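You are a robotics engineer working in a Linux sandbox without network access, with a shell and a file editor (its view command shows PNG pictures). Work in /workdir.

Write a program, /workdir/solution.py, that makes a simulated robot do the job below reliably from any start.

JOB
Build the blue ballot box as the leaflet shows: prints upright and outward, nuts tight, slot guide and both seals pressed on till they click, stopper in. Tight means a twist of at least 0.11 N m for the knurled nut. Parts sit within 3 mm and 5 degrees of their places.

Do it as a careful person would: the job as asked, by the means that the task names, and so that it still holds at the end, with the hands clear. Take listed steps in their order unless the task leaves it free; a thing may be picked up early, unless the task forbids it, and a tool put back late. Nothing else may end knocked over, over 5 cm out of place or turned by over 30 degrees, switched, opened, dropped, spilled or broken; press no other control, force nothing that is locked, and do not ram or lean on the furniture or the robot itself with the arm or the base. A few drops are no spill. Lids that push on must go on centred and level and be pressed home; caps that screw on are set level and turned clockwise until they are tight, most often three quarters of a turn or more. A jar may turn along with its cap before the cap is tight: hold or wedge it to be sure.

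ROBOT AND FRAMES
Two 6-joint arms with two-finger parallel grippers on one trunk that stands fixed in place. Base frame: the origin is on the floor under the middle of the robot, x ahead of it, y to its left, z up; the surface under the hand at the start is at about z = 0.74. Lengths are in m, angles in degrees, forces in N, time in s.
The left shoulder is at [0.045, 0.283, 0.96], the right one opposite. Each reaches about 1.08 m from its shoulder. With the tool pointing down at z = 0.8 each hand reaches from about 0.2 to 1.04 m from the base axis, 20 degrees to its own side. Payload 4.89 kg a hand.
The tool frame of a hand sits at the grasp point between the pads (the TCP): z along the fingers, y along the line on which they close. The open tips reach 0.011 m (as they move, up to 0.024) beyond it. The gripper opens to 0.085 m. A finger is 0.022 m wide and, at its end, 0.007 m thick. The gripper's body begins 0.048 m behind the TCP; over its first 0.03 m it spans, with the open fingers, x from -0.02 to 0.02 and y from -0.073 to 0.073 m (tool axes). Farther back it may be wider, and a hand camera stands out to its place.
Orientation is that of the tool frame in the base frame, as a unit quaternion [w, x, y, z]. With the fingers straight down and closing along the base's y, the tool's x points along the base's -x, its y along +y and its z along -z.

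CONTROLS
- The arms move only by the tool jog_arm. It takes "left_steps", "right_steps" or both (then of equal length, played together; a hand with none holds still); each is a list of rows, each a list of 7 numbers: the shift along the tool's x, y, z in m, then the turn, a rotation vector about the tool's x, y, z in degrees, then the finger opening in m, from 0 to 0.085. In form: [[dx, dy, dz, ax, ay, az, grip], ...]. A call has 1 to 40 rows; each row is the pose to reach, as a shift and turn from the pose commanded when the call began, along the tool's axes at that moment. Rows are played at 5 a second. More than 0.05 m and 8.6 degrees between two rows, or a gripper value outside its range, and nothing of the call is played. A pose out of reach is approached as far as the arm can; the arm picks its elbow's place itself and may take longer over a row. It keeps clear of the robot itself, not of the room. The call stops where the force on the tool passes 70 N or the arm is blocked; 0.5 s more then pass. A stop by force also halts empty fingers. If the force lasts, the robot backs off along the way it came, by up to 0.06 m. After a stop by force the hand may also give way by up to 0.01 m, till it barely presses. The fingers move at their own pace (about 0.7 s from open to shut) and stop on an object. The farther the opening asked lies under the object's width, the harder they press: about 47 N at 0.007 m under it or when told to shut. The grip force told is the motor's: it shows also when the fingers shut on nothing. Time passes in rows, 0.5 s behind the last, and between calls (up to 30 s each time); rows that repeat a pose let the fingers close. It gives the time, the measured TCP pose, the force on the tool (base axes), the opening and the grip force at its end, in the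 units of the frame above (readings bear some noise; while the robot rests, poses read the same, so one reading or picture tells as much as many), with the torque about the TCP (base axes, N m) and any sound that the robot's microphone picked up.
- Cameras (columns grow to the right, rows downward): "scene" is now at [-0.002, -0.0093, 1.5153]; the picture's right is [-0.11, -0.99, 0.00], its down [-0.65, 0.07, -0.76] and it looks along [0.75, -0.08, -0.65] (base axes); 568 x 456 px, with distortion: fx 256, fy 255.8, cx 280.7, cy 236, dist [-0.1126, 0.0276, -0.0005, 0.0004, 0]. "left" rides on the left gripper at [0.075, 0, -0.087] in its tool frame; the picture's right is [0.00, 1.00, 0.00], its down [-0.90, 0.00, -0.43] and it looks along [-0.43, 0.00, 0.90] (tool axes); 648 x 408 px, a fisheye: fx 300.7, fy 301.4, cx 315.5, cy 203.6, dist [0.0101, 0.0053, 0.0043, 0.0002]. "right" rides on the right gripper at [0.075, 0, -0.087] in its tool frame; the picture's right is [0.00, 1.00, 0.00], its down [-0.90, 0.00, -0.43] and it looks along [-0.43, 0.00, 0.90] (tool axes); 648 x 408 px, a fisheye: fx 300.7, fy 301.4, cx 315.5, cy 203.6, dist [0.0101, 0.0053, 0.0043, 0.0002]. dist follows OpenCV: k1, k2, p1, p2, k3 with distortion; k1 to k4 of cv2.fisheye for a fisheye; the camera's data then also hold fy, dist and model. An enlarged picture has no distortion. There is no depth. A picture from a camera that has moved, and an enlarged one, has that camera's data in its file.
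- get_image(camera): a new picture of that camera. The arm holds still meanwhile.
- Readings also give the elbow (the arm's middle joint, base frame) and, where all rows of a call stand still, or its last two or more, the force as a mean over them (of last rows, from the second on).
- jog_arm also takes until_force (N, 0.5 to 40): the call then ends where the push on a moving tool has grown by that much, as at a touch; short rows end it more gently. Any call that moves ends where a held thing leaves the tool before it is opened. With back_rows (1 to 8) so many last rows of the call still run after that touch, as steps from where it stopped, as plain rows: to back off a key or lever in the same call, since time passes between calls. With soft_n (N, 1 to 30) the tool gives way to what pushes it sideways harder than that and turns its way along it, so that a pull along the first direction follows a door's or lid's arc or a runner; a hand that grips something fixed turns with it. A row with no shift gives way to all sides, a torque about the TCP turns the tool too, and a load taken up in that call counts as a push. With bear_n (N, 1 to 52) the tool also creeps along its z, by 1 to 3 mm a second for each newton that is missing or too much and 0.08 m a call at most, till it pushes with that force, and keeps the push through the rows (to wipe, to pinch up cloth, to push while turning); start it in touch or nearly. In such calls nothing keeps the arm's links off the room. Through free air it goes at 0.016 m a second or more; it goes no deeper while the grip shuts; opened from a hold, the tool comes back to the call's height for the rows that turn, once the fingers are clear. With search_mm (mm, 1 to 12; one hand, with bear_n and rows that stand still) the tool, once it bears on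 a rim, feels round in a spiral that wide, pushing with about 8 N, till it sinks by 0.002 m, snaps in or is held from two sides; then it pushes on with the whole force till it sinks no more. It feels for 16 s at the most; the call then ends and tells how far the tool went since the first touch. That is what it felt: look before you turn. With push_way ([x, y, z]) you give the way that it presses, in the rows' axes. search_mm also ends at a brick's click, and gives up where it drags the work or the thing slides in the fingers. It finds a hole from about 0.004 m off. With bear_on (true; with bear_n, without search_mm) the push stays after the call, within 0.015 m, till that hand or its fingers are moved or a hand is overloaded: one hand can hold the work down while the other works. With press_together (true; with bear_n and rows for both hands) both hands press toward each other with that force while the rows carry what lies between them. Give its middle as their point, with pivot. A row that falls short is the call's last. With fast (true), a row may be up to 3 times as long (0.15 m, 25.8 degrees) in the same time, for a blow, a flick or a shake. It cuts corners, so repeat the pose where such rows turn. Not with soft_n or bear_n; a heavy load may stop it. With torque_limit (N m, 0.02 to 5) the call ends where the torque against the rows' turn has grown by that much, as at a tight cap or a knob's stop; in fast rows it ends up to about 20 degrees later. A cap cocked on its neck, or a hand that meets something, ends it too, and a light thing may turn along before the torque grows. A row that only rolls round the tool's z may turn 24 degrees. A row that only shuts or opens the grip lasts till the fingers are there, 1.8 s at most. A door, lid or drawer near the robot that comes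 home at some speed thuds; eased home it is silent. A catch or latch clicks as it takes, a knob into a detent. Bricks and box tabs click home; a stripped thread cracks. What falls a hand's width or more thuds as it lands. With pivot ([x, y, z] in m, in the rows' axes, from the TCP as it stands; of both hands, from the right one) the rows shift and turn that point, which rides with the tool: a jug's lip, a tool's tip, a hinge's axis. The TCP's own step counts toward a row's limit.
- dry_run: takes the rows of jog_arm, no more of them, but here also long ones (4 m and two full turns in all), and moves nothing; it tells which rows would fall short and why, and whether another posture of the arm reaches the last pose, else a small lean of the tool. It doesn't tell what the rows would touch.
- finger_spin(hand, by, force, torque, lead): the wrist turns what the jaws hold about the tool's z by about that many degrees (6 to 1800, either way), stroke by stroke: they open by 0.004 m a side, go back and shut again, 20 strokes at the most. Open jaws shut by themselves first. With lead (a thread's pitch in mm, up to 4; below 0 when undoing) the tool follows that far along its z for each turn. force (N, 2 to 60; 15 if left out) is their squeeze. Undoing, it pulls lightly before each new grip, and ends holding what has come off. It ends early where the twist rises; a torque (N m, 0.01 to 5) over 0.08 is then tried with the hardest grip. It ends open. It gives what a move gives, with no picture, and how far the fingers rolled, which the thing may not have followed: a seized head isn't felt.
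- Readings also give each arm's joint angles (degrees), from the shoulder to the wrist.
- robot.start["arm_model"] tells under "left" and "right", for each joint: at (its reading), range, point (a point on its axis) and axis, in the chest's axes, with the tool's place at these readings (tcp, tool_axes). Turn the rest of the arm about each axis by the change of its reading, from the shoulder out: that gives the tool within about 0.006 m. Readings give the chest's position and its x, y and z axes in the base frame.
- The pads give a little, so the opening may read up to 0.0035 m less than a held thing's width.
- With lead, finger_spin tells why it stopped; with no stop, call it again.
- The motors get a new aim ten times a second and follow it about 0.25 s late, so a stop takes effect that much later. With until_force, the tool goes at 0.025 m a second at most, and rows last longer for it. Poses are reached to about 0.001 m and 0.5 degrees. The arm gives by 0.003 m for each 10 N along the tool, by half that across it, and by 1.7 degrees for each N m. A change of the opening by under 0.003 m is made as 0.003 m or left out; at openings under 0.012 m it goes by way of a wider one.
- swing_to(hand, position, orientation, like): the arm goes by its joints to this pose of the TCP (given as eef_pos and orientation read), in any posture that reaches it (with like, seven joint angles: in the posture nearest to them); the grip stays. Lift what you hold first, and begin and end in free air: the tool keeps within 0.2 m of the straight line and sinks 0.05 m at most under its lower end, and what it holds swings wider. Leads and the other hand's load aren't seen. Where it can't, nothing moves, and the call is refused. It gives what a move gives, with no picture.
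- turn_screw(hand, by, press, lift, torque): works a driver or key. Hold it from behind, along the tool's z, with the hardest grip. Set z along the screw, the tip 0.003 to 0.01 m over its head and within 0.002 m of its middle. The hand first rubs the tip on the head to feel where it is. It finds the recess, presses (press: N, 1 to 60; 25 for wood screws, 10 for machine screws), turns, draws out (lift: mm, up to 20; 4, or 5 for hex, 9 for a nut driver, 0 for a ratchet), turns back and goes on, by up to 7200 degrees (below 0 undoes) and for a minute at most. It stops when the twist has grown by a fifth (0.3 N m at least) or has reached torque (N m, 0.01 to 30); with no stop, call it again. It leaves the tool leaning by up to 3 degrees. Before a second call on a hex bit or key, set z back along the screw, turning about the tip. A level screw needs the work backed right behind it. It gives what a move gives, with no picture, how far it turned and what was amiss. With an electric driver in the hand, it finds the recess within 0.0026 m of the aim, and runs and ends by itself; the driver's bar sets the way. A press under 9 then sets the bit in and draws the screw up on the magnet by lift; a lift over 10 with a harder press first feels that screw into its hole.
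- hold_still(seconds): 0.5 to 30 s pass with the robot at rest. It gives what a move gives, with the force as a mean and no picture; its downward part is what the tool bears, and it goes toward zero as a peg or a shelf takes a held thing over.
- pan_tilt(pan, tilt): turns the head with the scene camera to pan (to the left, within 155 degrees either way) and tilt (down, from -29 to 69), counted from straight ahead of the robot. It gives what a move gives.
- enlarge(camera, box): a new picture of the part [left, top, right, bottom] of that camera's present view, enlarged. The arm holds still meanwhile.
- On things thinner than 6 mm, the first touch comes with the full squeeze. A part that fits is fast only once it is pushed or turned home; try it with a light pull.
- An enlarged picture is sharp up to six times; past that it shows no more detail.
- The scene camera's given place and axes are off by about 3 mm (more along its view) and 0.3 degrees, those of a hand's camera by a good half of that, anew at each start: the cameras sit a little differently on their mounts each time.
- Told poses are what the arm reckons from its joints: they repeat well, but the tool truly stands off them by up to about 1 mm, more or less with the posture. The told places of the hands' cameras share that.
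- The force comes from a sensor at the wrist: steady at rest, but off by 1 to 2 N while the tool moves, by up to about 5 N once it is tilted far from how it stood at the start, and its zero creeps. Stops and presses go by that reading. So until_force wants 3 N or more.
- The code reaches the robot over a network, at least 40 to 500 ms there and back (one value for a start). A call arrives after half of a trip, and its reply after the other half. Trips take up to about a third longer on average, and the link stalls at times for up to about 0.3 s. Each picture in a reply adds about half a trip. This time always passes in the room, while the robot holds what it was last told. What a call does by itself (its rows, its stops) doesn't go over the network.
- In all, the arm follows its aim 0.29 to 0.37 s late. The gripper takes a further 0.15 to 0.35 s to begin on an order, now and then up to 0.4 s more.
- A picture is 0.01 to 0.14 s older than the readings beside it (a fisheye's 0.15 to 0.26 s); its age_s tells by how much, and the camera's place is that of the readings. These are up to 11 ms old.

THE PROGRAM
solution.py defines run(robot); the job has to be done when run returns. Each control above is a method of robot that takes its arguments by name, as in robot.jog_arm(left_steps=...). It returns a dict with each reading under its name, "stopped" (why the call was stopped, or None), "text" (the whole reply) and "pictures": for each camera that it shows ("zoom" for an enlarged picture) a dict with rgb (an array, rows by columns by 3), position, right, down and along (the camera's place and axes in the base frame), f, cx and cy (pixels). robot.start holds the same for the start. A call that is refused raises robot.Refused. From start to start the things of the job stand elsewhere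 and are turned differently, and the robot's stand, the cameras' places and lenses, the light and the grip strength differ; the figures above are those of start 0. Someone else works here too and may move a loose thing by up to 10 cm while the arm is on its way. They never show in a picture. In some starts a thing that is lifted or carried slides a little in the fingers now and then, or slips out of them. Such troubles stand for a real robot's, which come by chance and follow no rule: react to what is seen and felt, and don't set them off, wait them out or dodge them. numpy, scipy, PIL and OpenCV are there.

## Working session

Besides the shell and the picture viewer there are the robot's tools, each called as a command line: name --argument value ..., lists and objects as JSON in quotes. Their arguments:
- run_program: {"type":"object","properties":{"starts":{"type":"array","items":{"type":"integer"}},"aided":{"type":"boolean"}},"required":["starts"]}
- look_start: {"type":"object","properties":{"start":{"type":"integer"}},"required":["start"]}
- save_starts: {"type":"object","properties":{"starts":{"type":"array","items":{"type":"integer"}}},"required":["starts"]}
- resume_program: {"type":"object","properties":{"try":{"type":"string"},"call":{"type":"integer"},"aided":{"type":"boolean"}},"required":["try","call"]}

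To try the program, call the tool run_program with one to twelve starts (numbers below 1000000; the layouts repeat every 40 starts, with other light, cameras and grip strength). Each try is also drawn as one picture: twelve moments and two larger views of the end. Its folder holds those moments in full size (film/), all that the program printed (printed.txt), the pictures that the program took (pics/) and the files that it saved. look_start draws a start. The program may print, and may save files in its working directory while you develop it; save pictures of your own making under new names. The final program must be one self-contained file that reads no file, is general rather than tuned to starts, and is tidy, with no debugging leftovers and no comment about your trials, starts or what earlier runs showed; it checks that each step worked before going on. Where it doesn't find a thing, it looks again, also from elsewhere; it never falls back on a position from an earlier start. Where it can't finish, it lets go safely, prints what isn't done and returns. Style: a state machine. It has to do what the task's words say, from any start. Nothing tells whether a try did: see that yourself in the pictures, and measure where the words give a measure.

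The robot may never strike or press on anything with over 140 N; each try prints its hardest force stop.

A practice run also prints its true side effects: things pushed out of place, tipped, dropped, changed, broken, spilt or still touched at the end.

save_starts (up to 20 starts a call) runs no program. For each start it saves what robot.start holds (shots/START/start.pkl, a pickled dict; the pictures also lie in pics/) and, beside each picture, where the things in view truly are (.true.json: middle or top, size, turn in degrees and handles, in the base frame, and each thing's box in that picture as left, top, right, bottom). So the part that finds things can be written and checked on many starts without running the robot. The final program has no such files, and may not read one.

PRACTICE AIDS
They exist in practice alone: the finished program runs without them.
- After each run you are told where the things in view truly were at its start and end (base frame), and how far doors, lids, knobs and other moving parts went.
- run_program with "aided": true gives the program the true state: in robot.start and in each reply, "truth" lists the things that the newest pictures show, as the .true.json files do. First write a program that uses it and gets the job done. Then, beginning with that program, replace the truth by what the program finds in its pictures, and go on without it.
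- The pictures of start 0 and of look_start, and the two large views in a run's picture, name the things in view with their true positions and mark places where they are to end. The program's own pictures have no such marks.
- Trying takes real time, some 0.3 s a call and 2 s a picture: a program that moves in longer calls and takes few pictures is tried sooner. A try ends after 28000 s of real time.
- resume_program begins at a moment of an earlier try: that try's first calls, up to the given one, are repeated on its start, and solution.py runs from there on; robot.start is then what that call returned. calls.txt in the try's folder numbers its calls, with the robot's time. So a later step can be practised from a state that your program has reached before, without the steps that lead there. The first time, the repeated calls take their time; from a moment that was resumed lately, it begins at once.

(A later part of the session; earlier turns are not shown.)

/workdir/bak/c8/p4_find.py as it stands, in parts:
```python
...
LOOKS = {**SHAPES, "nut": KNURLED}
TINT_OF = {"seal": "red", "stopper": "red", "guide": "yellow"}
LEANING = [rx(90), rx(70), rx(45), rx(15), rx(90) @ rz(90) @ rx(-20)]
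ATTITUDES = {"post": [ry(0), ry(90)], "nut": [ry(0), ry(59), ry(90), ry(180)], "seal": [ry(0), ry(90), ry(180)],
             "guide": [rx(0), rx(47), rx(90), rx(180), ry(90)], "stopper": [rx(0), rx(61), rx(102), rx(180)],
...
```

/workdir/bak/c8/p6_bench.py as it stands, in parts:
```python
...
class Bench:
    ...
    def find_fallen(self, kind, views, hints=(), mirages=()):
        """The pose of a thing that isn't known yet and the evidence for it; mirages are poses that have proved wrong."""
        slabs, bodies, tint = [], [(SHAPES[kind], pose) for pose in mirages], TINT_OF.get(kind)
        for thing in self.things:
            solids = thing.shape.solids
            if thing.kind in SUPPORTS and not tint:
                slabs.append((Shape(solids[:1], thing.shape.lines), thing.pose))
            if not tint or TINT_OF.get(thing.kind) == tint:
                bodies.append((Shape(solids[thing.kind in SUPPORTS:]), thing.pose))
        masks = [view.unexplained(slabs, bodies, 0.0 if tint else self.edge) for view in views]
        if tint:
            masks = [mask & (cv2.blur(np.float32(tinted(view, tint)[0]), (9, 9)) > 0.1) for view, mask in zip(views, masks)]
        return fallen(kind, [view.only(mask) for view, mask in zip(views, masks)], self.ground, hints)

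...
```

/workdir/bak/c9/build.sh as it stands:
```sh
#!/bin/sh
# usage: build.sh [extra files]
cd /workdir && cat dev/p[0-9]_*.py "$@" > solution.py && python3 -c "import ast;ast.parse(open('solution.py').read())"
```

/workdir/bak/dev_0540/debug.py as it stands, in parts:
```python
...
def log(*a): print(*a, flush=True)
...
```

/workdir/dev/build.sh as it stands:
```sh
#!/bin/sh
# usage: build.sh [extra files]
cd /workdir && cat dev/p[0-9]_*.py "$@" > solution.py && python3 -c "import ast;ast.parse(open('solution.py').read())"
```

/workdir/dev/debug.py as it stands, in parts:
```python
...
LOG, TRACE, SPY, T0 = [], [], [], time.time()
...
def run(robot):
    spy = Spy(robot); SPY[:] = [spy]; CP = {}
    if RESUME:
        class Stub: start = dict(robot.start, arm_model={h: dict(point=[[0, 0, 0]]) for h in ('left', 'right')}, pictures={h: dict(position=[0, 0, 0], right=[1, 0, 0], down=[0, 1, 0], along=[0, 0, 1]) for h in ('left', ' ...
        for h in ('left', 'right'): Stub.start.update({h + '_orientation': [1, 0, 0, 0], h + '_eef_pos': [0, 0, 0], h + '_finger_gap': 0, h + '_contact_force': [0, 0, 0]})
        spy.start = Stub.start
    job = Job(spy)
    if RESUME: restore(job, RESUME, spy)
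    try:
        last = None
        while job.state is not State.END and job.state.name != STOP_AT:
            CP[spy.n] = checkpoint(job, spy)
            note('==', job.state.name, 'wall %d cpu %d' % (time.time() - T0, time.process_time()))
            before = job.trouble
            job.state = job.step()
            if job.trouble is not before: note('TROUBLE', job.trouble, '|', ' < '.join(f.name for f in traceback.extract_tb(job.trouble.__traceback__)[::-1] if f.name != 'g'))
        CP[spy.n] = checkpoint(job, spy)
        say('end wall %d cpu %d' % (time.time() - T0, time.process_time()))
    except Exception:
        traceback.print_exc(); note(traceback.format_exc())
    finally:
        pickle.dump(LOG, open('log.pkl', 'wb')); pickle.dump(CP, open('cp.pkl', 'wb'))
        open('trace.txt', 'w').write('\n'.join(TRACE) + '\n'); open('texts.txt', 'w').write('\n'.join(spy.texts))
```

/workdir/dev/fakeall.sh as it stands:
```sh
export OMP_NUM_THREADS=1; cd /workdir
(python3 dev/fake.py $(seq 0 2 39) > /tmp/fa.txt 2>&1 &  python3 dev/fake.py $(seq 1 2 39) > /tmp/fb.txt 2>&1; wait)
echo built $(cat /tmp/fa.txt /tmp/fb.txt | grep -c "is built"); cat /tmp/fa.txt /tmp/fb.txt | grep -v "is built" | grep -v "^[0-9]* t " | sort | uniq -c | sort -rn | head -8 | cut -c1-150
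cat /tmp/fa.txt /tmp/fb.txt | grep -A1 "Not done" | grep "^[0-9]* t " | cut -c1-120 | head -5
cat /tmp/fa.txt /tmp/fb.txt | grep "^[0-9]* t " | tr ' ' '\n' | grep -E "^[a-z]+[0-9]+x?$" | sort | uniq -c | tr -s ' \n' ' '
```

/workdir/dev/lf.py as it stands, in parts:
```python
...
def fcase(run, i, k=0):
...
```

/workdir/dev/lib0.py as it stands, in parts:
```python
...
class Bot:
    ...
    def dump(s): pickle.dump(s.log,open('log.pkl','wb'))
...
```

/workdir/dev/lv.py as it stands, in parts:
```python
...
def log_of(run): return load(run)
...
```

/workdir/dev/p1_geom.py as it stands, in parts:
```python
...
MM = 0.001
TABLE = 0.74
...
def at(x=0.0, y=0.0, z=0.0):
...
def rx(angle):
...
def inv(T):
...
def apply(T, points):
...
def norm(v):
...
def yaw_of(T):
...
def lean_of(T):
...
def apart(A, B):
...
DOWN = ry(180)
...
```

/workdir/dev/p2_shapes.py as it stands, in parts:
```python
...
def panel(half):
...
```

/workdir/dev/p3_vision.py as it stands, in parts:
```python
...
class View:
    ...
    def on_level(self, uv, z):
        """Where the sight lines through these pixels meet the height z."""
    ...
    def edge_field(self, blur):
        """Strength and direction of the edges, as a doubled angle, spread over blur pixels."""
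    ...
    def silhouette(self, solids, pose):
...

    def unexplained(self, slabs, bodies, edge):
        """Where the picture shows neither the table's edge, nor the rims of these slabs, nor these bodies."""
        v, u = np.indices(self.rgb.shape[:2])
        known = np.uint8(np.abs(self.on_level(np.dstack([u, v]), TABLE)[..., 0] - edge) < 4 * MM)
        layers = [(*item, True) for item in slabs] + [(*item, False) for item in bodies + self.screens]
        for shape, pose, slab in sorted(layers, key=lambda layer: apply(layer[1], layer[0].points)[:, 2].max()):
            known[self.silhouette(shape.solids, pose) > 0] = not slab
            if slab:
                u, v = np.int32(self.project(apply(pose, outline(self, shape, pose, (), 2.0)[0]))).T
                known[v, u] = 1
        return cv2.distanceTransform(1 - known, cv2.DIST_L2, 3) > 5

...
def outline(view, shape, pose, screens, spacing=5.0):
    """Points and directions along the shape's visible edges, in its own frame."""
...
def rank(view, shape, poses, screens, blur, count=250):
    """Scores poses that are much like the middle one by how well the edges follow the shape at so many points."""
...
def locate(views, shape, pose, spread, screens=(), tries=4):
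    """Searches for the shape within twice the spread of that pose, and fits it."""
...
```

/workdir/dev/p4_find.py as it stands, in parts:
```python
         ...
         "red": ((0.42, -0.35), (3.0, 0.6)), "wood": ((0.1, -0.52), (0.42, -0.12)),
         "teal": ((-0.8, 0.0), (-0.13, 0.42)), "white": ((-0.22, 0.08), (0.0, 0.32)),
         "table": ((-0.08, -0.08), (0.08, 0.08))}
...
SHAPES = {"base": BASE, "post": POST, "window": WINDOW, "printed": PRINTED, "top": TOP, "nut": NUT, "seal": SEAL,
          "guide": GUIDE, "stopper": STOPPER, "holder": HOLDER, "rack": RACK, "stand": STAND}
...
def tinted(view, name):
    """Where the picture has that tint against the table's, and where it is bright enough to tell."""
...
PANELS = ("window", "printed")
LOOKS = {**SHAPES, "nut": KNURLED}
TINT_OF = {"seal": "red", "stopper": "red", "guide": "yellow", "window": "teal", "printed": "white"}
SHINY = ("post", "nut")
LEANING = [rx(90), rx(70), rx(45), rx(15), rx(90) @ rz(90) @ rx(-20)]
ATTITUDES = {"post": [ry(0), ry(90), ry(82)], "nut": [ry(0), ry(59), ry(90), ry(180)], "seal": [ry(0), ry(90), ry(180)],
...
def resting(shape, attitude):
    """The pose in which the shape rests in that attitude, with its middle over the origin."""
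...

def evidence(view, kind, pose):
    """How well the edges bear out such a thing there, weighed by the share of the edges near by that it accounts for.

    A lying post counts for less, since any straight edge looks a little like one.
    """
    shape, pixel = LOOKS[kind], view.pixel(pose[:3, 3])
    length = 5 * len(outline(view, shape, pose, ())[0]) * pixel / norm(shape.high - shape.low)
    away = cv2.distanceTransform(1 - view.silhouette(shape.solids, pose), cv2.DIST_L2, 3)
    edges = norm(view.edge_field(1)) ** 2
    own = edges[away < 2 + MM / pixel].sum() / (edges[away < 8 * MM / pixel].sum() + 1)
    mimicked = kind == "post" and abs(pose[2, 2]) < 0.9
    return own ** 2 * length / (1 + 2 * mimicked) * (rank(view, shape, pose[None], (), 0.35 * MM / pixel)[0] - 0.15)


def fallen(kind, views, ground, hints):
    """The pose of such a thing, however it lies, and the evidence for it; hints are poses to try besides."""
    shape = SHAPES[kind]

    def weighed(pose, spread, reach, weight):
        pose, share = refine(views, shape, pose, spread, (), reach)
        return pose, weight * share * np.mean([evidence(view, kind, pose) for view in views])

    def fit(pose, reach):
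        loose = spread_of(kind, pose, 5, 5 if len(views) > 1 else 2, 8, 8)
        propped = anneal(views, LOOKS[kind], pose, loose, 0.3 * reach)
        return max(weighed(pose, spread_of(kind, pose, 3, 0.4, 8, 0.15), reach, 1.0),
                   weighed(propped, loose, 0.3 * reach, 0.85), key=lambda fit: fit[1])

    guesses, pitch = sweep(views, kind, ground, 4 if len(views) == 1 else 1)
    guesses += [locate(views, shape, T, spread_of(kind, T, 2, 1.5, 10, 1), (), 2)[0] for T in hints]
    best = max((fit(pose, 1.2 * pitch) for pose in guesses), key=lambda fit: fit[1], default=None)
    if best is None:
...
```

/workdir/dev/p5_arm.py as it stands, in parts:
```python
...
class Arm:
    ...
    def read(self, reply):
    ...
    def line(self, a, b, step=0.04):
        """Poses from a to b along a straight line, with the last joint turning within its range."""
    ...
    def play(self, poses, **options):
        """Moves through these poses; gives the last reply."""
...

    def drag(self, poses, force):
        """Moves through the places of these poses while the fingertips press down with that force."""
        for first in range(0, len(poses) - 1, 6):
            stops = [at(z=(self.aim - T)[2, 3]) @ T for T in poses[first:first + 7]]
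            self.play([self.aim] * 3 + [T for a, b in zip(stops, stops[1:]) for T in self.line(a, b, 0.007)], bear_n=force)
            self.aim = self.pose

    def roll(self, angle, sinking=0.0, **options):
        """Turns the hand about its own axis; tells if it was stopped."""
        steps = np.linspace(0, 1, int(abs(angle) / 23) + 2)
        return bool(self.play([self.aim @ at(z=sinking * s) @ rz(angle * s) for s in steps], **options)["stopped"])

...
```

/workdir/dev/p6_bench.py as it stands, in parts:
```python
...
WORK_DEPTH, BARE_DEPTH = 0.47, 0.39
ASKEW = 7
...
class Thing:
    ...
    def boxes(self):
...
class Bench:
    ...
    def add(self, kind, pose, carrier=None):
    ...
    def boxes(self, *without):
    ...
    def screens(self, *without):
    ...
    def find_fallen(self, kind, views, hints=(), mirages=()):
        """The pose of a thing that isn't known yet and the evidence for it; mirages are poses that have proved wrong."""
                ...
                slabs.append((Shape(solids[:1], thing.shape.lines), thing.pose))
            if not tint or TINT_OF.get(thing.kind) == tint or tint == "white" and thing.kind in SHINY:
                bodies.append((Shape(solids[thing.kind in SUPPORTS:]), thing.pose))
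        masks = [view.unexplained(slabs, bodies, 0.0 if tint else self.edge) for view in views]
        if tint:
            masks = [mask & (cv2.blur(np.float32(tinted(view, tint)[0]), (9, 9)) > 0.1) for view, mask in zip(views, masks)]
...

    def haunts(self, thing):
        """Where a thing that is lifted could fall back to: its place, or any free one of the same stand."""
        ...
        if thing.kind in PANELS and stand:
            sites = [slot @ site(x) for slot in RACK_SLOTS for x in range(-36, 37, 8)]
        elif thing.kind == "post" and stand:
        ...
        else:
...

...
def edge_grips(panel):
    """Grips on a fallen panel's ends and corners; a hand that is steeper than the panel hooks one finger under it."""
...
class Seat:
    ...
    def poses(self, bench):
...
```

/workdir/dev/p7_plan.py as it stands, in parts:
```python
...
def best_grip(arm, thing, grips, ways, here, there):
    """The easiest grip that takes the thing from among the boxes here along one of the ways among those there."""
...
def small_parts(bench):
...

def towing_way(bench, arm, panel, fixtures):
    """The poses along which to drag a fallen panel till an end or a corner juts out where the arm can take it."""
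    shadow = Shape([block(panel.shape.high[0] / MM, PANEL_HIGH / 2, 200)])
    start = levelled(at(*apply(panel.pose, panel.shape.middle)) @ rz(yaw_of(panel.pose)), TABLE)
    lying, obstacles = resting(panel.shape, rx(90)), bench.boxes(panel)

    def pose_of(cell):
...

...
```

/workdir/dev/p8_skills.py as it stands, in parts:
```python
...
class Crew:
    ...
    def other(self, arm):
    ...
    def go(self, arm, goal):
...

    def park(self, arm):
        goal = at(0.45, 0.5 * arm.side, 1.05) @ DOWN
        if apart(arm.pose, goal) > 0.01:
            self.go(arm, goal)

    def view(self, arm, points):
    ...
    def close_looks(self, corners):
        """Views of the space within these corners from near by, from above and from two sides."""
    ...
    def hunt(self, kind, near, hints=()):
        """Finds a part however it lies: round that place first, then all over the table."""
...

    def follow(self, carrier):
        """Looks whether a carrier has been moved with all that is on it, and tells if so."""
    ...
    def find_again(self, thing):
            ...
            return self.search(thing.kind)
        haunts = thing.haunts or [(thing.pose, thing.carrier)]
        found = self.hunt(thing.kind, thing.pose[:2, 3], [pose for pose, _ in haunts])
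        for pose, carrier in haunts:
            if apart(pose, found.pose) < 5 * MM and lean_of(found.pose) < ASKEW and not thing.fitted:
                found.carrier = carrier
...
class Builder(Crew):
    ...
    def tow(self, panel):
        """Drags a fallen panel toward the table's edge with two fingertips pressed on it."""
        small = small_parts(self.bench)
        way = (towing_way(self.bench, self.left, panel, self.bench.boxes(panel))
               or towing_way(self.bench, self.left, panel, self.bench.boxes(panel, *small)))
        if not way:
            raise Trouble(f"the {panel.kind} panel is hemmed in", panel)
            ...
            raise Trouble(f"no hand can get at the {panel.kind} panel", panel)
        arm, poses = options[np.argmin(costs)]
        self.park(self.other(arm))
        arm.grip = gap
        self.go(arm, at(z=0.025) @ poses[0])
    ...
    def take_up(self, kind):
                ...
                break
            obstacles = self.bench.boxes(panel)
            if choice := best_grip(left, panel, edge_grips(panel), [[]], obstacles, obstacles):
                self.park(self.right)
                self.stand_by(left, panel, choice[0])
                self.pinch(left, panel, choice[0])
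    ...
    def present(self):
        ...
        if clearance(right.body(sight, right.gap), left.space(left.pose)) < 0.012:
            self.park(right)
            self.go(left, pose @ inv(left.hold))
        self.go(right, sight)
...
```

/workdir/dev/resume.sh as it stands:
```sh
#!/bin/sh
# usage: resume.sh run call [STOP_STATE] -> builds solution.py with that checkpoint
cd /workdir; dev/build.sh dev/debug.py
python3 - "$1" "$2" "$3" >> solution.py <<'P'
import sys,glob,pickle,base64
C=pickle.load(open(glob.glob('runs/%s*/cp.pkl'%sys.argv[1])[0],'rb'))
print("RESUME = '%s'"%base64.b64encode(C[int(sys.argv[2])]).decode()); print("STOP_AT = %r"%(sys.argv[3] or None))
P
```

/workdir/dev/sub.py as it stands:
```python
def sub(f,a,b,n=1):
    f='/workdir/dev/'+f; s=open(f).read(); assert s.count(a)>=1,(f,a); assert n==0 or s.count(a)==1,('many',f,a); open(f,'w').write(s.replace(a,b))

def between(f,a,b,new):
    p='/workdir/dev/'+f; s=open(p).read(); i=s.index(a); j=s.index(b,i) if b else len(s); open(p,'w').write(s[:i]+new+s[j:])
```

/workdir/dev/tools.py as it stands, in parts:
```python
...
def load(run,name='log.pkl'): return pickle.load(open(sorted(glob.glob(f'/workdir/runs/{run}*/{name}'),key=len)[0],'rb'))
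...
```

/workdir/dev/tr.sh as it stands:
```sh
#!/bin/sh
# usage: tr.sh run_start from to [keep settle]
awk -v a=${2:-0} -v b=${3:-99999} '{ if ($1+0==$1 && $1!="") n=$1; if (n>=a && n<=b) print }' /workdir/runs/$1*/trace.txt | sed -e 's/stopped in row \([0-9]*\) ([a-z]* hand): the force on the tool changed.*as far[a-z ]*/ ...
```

```bash
cd /workdir && cat dev/lf.py | head -20; python3 - <<'P'
exec(open('/workdir/dev/sub.py').read())
sub('p4_find.py','''"white": ((-0.22, 0.08), (0.0, 0.32)),''','''"pale": ((-0.1, -0.06), (0.1, 0.25)),''')
sub('p4_find.py','''TINT_OF = {"seal": "red", "stopper": "red", "guide": "yellow", "window": "teal", "printed": "white"}
SHINY = ("post", "nut")
''','''TINT_OF = {"seal": "red", "stopper": "red", "guide": "yellow"}
FACES = {"window": ("teal", 0.45), "printed": ("pale", 0.7)}
''')
between('p4_find.py','def evidence(','def fallen(','''def evidence(view, kind, pose):
    """How well the edges bear out such a thing there, weighed by the share of the edges near by that it accounts for.

    A lying post counts for less, since any straight edge looks a little like one; a panel's face has to have its tint.
    """
    shape, pixel = LOOKS[kind], view.pixel(pose[:3, 3])
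    length = 5 * len(outline(view, shape, pose, ())[0]) * pixel / norm(shape.high - shape.low)
    away = cv2.distanceTransform(1 - view.silhouette(shape.solids, pose), cv2.DIST_L2, 3)
    edges = norm(view.edge_field(1)) ** 2
    own = edges[away < 2 + MM / pixel].sum() / (edges[away < 8 * MM / pixel].sum() + 1)
    weight = 1 / 3 if kind == "post" and abs(pose[2, 2]) < 0.9 else 1.0
    if kind in FACES:
        (tint, enough), face = FACES[kind], (away == 0) * view.heeded
        weight = min(1.0, (tinted(view, tint)[0] * face).sum() / (face.sum() + 1) / enough) ** 3
    return weight * own ** 2 * length * (rank(view, shape, pose[None], (), 0.35 * MM / pixel)[0] - 0.15)


''')
sub('p4_find.py','''def fallen(kind, views, ground, hints):''','''def in_slot(kind, views, slots, screens):
    """The pose of a panel that stands about as in one of these poses, or None."""
    shape, spread = SHAPES[kind], [3 * MM, 0.8 * MM, 0.5 * MM, 2.0, 0.2, 0.8]
    fits = [locate(views[k:] + views[:k], shape, pose, spread, screens, 1) for pose in slots for k in range(len(views))]
    pose, share = max(fits, key=lambda fit: fit[1], default=(None, 0.0))
    return pose if share > 0.62 else None


def fallen(kind, views, ground, hints):''')
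sub('p6_bench.py''',''' or TINT_OF.get(thing.kind) == tint or tint == "white" and thing.kind in SHINY:''',''' or TINT_OF.get(thing.kind) == tint:''')
sub('p6_bench.py','''        masks = [view.unexplained(slabs, bodies, 0.0 if tint else self.edge) for view in views]
''','''        back = self.edge + BARE_DEPTH if kind in PANELS else np.inf
        masks = [view.unexplained(slabs, bodies, 0.0 if tint else self.edge, back) for view in views]
''')
sub('p3_vision.py','''    def unexplained(self, slabs, bodies, edge):
        """Where the picture shows neither the table's edge, nor the rims of these slabs, nor these bodies."""
        v, u = np.indices(self.rgb.shape[:2])
        known = np.uint8(np.abs(self.on_level(np.dstack([u, v]), TABLE)[..., 0] - edge) < 4 * MM)
''','''    def unexplained(self, slabs, bodies, edge, back):
        """Where the picture shows neither the table's edge, nor what is behind back, nor the slabs' rims, nor the bodies."""
        v, u = np.indices(self.rgb.shape[:2])
        ahead = self.on_level(np.dstack([u, v]), TABLE)[..., 0]
        known = np.uint8((np.abs(ahead - edge) < 4 * MM) | (ahead > back))
''')
P
cat > /tmp/s.py <<'P'
import sys; A=sys.argv[1:]; sys.argv=['x']
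exec(open('/workdir/dev/lf.py').read())
import time
def show(T): return '%.4f %.4f %.4f yaw %.2f lean %.2f' % (*T[:3, 3], yaw_of(T), lean_of(T))
for a in A:
    run,first,i=a.split(':'); f0=log_of(run)[int(first)]['fallen'][0]; f,views,b=fcase(run,int(i),0); t0=time.process_time()
    shape, spread = SHAPES[f['kind']], [3 * MM, 0.8 * MM, 0.5 * MM, 2.0, 0.2, 0.8]
    fits = [locate(views[k:] + views[:k], shape, pose, spread, b.screens(), 1) for pose in f0['hints'] for k in range(3)]
    fits.sort(key=lambda f:-f[1]); print(a,len(f0['hints']),[round(x[1],2) for x in fits[:8]],show(fits[0][0]),'cpu %d'%(time.process_time()-t0),flush=True)
P
export OMP_NUM_THREADS=1; (python3 /tmp/s.py 032_start1021:46:47 032_start1015:54:55 032_start1016:57:58 031_start143:1:2 > /tmp/a.txt 2>&1 & python3 /tmp/s.py 032_start1022:54:55 029_start143:0:1 032_start1017:52:56 032_start1021:55:56 >/tmp/b.txt 2>&1; wait); cat /tmp/a.txt /tmp/b.txt
```

```text
# usage: lf.py RUN:view[:k] ... -> /tmp/m.png ; draws the find_fallen results on their views
exec(open('/workdir/dev/lv.py').read())
def fcase(run, i, k=0):
    L = log_of(run); f = L[i]['fallen'][k]; views = []
    for j, scr in zip(f['views'], f['screens']):
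        v = view_of(L[j]); v.screens = [(hand_at(g), T) for g, T in scr if g is not None]; views.append(v)
    b = Bench(); b.edge = f['edge']
    for kind, T in f['things']: b.add(kind, T)
    return f, views, b
if __name__ == '__main__' and sys.argv[0].endswith('lf.py'):
    ims, lab = [], []
    for a in sys.argv[1:]:
        run, i, *k = a.split(':'); f, views, b = fcase(run, int(i), int(k[0]) if k else 0)
        for j, v in zip(f['views'], views):
            ims.append(overlay(v, SHAPES[f['kind']], [f['pose']], [], size=400)); lab.append('%s v%d %.2f' % (run[-3:], j, f['weight']))
    tile(ims, min(4, len(ims)), labels=lab)
032_start1021:46:47 20 [0.84, 0.84, 0.84, 0.84, 0.84, 0.84, 0.84, 0.84] 0.8608 0.1591 0.7476 yaw -83.37 lean 3.04 cpu 44
032_start1015:54:55 1 [0.76, 0.76, 0.76] 0.7499 -0.1580 0.7502 yaw -69.41 lean 0.02 cpu 2
032_start1016:57:58 1 [0.99, 0.99, 0.99] 0.7492 -0.2030 0.7499 yaw -100.42 lean 0.12 cpu 2
031_start143:1:2 1 [0.69, 0.68, 0.65] 0.7696 -0.2151 0.7500 yaw 175.95 lean 0.55 cpu 2
032_start1022:54:55 1 [0.16, 0.16, 0.14] 0.7079 -0.0893 0.7498 yaw -95.87 lean 4.78 cpu 2
029_start143:0:1 1 [0.43, 0.4, 0.4] 0.7761 -0.2151 0.7494 yaw 175.05 lean 4.63 cpu 2
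032_start1017:52:56 27 [0.48, 0.47, 0.47, 0.44, 0.44, 0.43, 0.43, 0.43] 0.8527 0.0291 0.7481 yaw -93.16 lean 5.57 cpu 38
032_start1021:55:56 1 [0.18, 0.0, 0.0] 0.8261 -0.2310 0.7502 yaw -168.86 lean 3.45 cpu 0
```

```bash
cd /workdir && python3 - <<'P'
exec(open('/workdir/dev/sub.py').read())
sub('p4_find.py','''[3 * MM, 0.8 * MM, 0.5 * MM, 2.0, 0.2, 0.8]''','''[4 * MM, 0.8 * MM, 0.5 * MM, 2.0, 0.2, 0.8]''')
sub('p4_find.py','''    return pose if share > 0.62 else None''','''    return pose if share > 0.58 else None''')
sub('p6_bench.py','''range(-36, 37, 8)''','''range(-36, 37, 12)''')
P
cat > dev/ps.py <<'P'
# usage: ps.py RUN:first:last ... : re-runs logged panel searches without hints
import sys; A=sys.argv[1:]; sys.argv=['x']
exec(open('/workdir/dev/lf.py').read())
import time
for a in A:
    run,lo,hi=a.split(':'); out=[]
    for i,e in enumerate(log_of(run)):
        if int(lo)<=i<=int(hi) and e.get('fallen'):
            f,views,b=fcase(run,i,0); t0=time.process_time(); s=SHAPES[f['kind']]
            pose,w=b.find_fallen(f['kind'],views,[f['pose']] if len(views)>1 and f['pose'] is not None else [],[])
            print(run[-4:],'v%d x%d'%(i,len(views)),f['kind'],'old %.2f new %.2f'%(f['weight'],w),pose is not None and '%s lean %d'%(apply(pose,s.middle).round(3),lean_of(pose)),'cpu %d'%(time.process_time()-t0),flush=True)
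            pickle.dump(pose,open('/tmp/ps_%s_%d.pkl'%(run,i),'wb'))
P
export OMP_NUM_THREADS=1; (timeout 570 python3 dev/ps.py 032_start1017:52:75 032_start1025:52:75 028_start104:0:3 029_start143:0:3 032_start1021:55:65 > /tmp/a.txt 2>&1 & timeout 570 python3 dev/ps.py 032_start1019:65:95 032_start1022:54:75 032_start1026:30:40 >/tmp/b.txt 2>&1; wait); cat /tmp/a.txt /tmp/b.txt
```

```text
1017 v52 x1 printed old 0.91 new 0.78 [0.781 0.185 0.755] lean 90 cpu 23
1017 v53 x3 printed old 0.03 new 0.01 [ 0.724 -0.146  0.81 ] lean 8 cpu 25
1017 v56 x3 printed old 0.11 new 0.40 [0.78  0.184 0.757] lean 90 cpu 24
1017 v59 x1 printed old 0.09 new 1.05 [0.78  0.184 0.756] lean 90 cpu 21
1017 v60 x1 printed old 0.06 new 0.70 [0.781 0.185 0.756] lean 90 cpu 20
1017 v61 x1 printed old 0.00 new 0.62 [0.781 0.185 0.756] lean 90 cpu 18
1017 v62 x1 printed old 0.09 new 0.60 [0.83 0.18 0.79] lean 20 cpu 16
1017 v63 x1 printed old 0.66 new 0.85 [0.78  0.184 0.756] lean 90 cpu 18
1017 v64 x3 printed old 0.07 new 0.11 [0.812 0.451 0.74 ] lean 85 cpu 21
1017 v67 x1 printed old 0.16 new 0.03 [0.726 0.03  0.777] lean 127 cpu 18
1017 v68 x3 printed old 0.05 new 0.00 [ 0.764 -0.192  0.752] lean 102 cpu 23
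1017 v71 x3 printed old 0.35 new 0.04 [ 0.806 -0.381  0.741] lean 86 cpu 22
1025 v52 x1 printed old 0.96 new 0.72 [0.747 0.011 0.761] lean 71 cpu 18
1025 v53 x3 printed old 0.04 new 0.01 [ 0.814 -0.041  0.745] lean 73 cpu 21
1025 v56 x1 printed old 0.26 new 0.97 [0.744 0.007 0.747] lean 65 cpu 18
1025 v57 x3 printed old 0.09 new 0.00 [ 0.762 -0.254  0.758] lean 107 cpu 22
1025 v60 x1 printed old -0.00 new 1.05 [0.747 0.011 0.762] lean 72 cpu 17
1025 v61 x1 printed old 0.00 new 0.49 [0.748 0.012 0.76 ] lean 72 cpu 16
1025 v62 x1 printed old 0.00 new 0.72 [0.749 0.01  0.762] lean 71 cpu 16
1025 v63 x1 printed old -0.00 new 0.47 [0.745 0.008 0.756] lean 81 cpu 19
1025 v64 x1 printed old -0.00 new 0.59 [0.748 0.01  0.762] lean 72 cpu 18
1025 v65 x1 printed old 0.58 new 0.72 [0.752 0.005 0.735] lean 88 cpu 16
1025 v66 x3 printed old 0.13 new 0.15 [0.848 0.322 0.785] lean 63 cpu 22
1025 v69 x1 printed old 0.53 new 0.04 [ 0.684 -0.271  0.835] lean 108 cpu 17
1025 v70 x3 printed old 0.35 new 0.00 [ 0.947 -0.557  0.738] lean 88 cpu 22
1025 v74 x1 printed old 1.59 new 0.13 [ 0.783 -0.718  0.788] lean 27 cpu 18
1025 v75 x3 printed old 0.27 new 0.00 [ 0.976 -0.614  0.806] lean 17 cpu 20
1019 v65 x1 printed old 0.32 new 0.32 [ 0.738 -0.04   0.765] lean 41 cpu 22
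1019 v66 x3 printed old 0.13 new 0.13 [ 0.713 -0.068  0.824] lean 90 cpu 26
1019 v69 x1 printed old 0.15 new 0.28 [ 0.733 -0.046  0.768] lean 39 cpu 21
1019 v70 x3 printed old 0.11 new 0.16 [ 0.738 -0.013  0.795] lean 6 cpu 20
1019 v73 x1 printed old 0.01 new 0.29 [ 0.717 -0.028  0.791] lean 10 cpu 19
1019 v74 x1 printed old 0.03 new 0.39 [ 0.741 -0.043  0.762] lean 47 cpu 18
1019 v75 x1 printed old 0.94 new 0.29 [0.748 0.    0.792] lean 21 cpu 18
1019 v76 x3 printed old 0.41 new 0.01 [ 0.888 -0.331  0.798] lean 7 cpu 20
1019 v80 x1 printed old 1.42 new 0.25 [ 0.783 -0.314  0.736] lean 72 cpu 16
1019 v81 x3 printed old 0.29 new 0.05 [ 0.796 -0.272  0.785] lean 20 cpu 20
1019 v90 x1 printed old 1.32 new 0.18 [ 0.8   -0.274  0.783] lean 17 cpu 18
1019 v91 x3 printed old 0.22 new 0.00 [ 0.825 -0.374  0.802] lean 18 cpu 19
1019 v95 x1 printed old 1.35 new 0.14 [ 0.765 -0.282  0.792] lean 47 cpu 18
1022 v54 x1 printed old 0.53 new 0.11 [0.75  0.117 0.795] lean 22 cpu 18
1022 v55 x3 printed old 0.21 new 0.00 [ 0.742 -0.088  0.74 ] lean 88 cpu 21
1022 v58 x3 printed old 0.83 new 0.02 [ 0.843 -0.375  0.748] lean 74 cpu 21
1022 v68 x1 printed old 1.36 new 0.20 [ 0.819 -0.409  0.79 ] lean 13 cpu 15
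1022 v69 x3 printed old 0.45 new 0.01 [ 0.884 -0.415  0.826] lean 91 cpu 21
1022 v72 x1 printed old 1.40 new 0.14 [ 0.815 -0.393  0.824] lean 86 cpu 16
1022 v73 x3 printed old 0.38 new 0.00 [ 0.886 -0.388  0.797] lean 2 cpu 21
1026 v33 x1 window old 1.94 new 1.40 [0.679 0.16  0.748] lean 94 cpu 20
1026 v34 x3 window old 1.58 new 0.76 [0.679 0.16  0.748] lean 94 cpu 18
```

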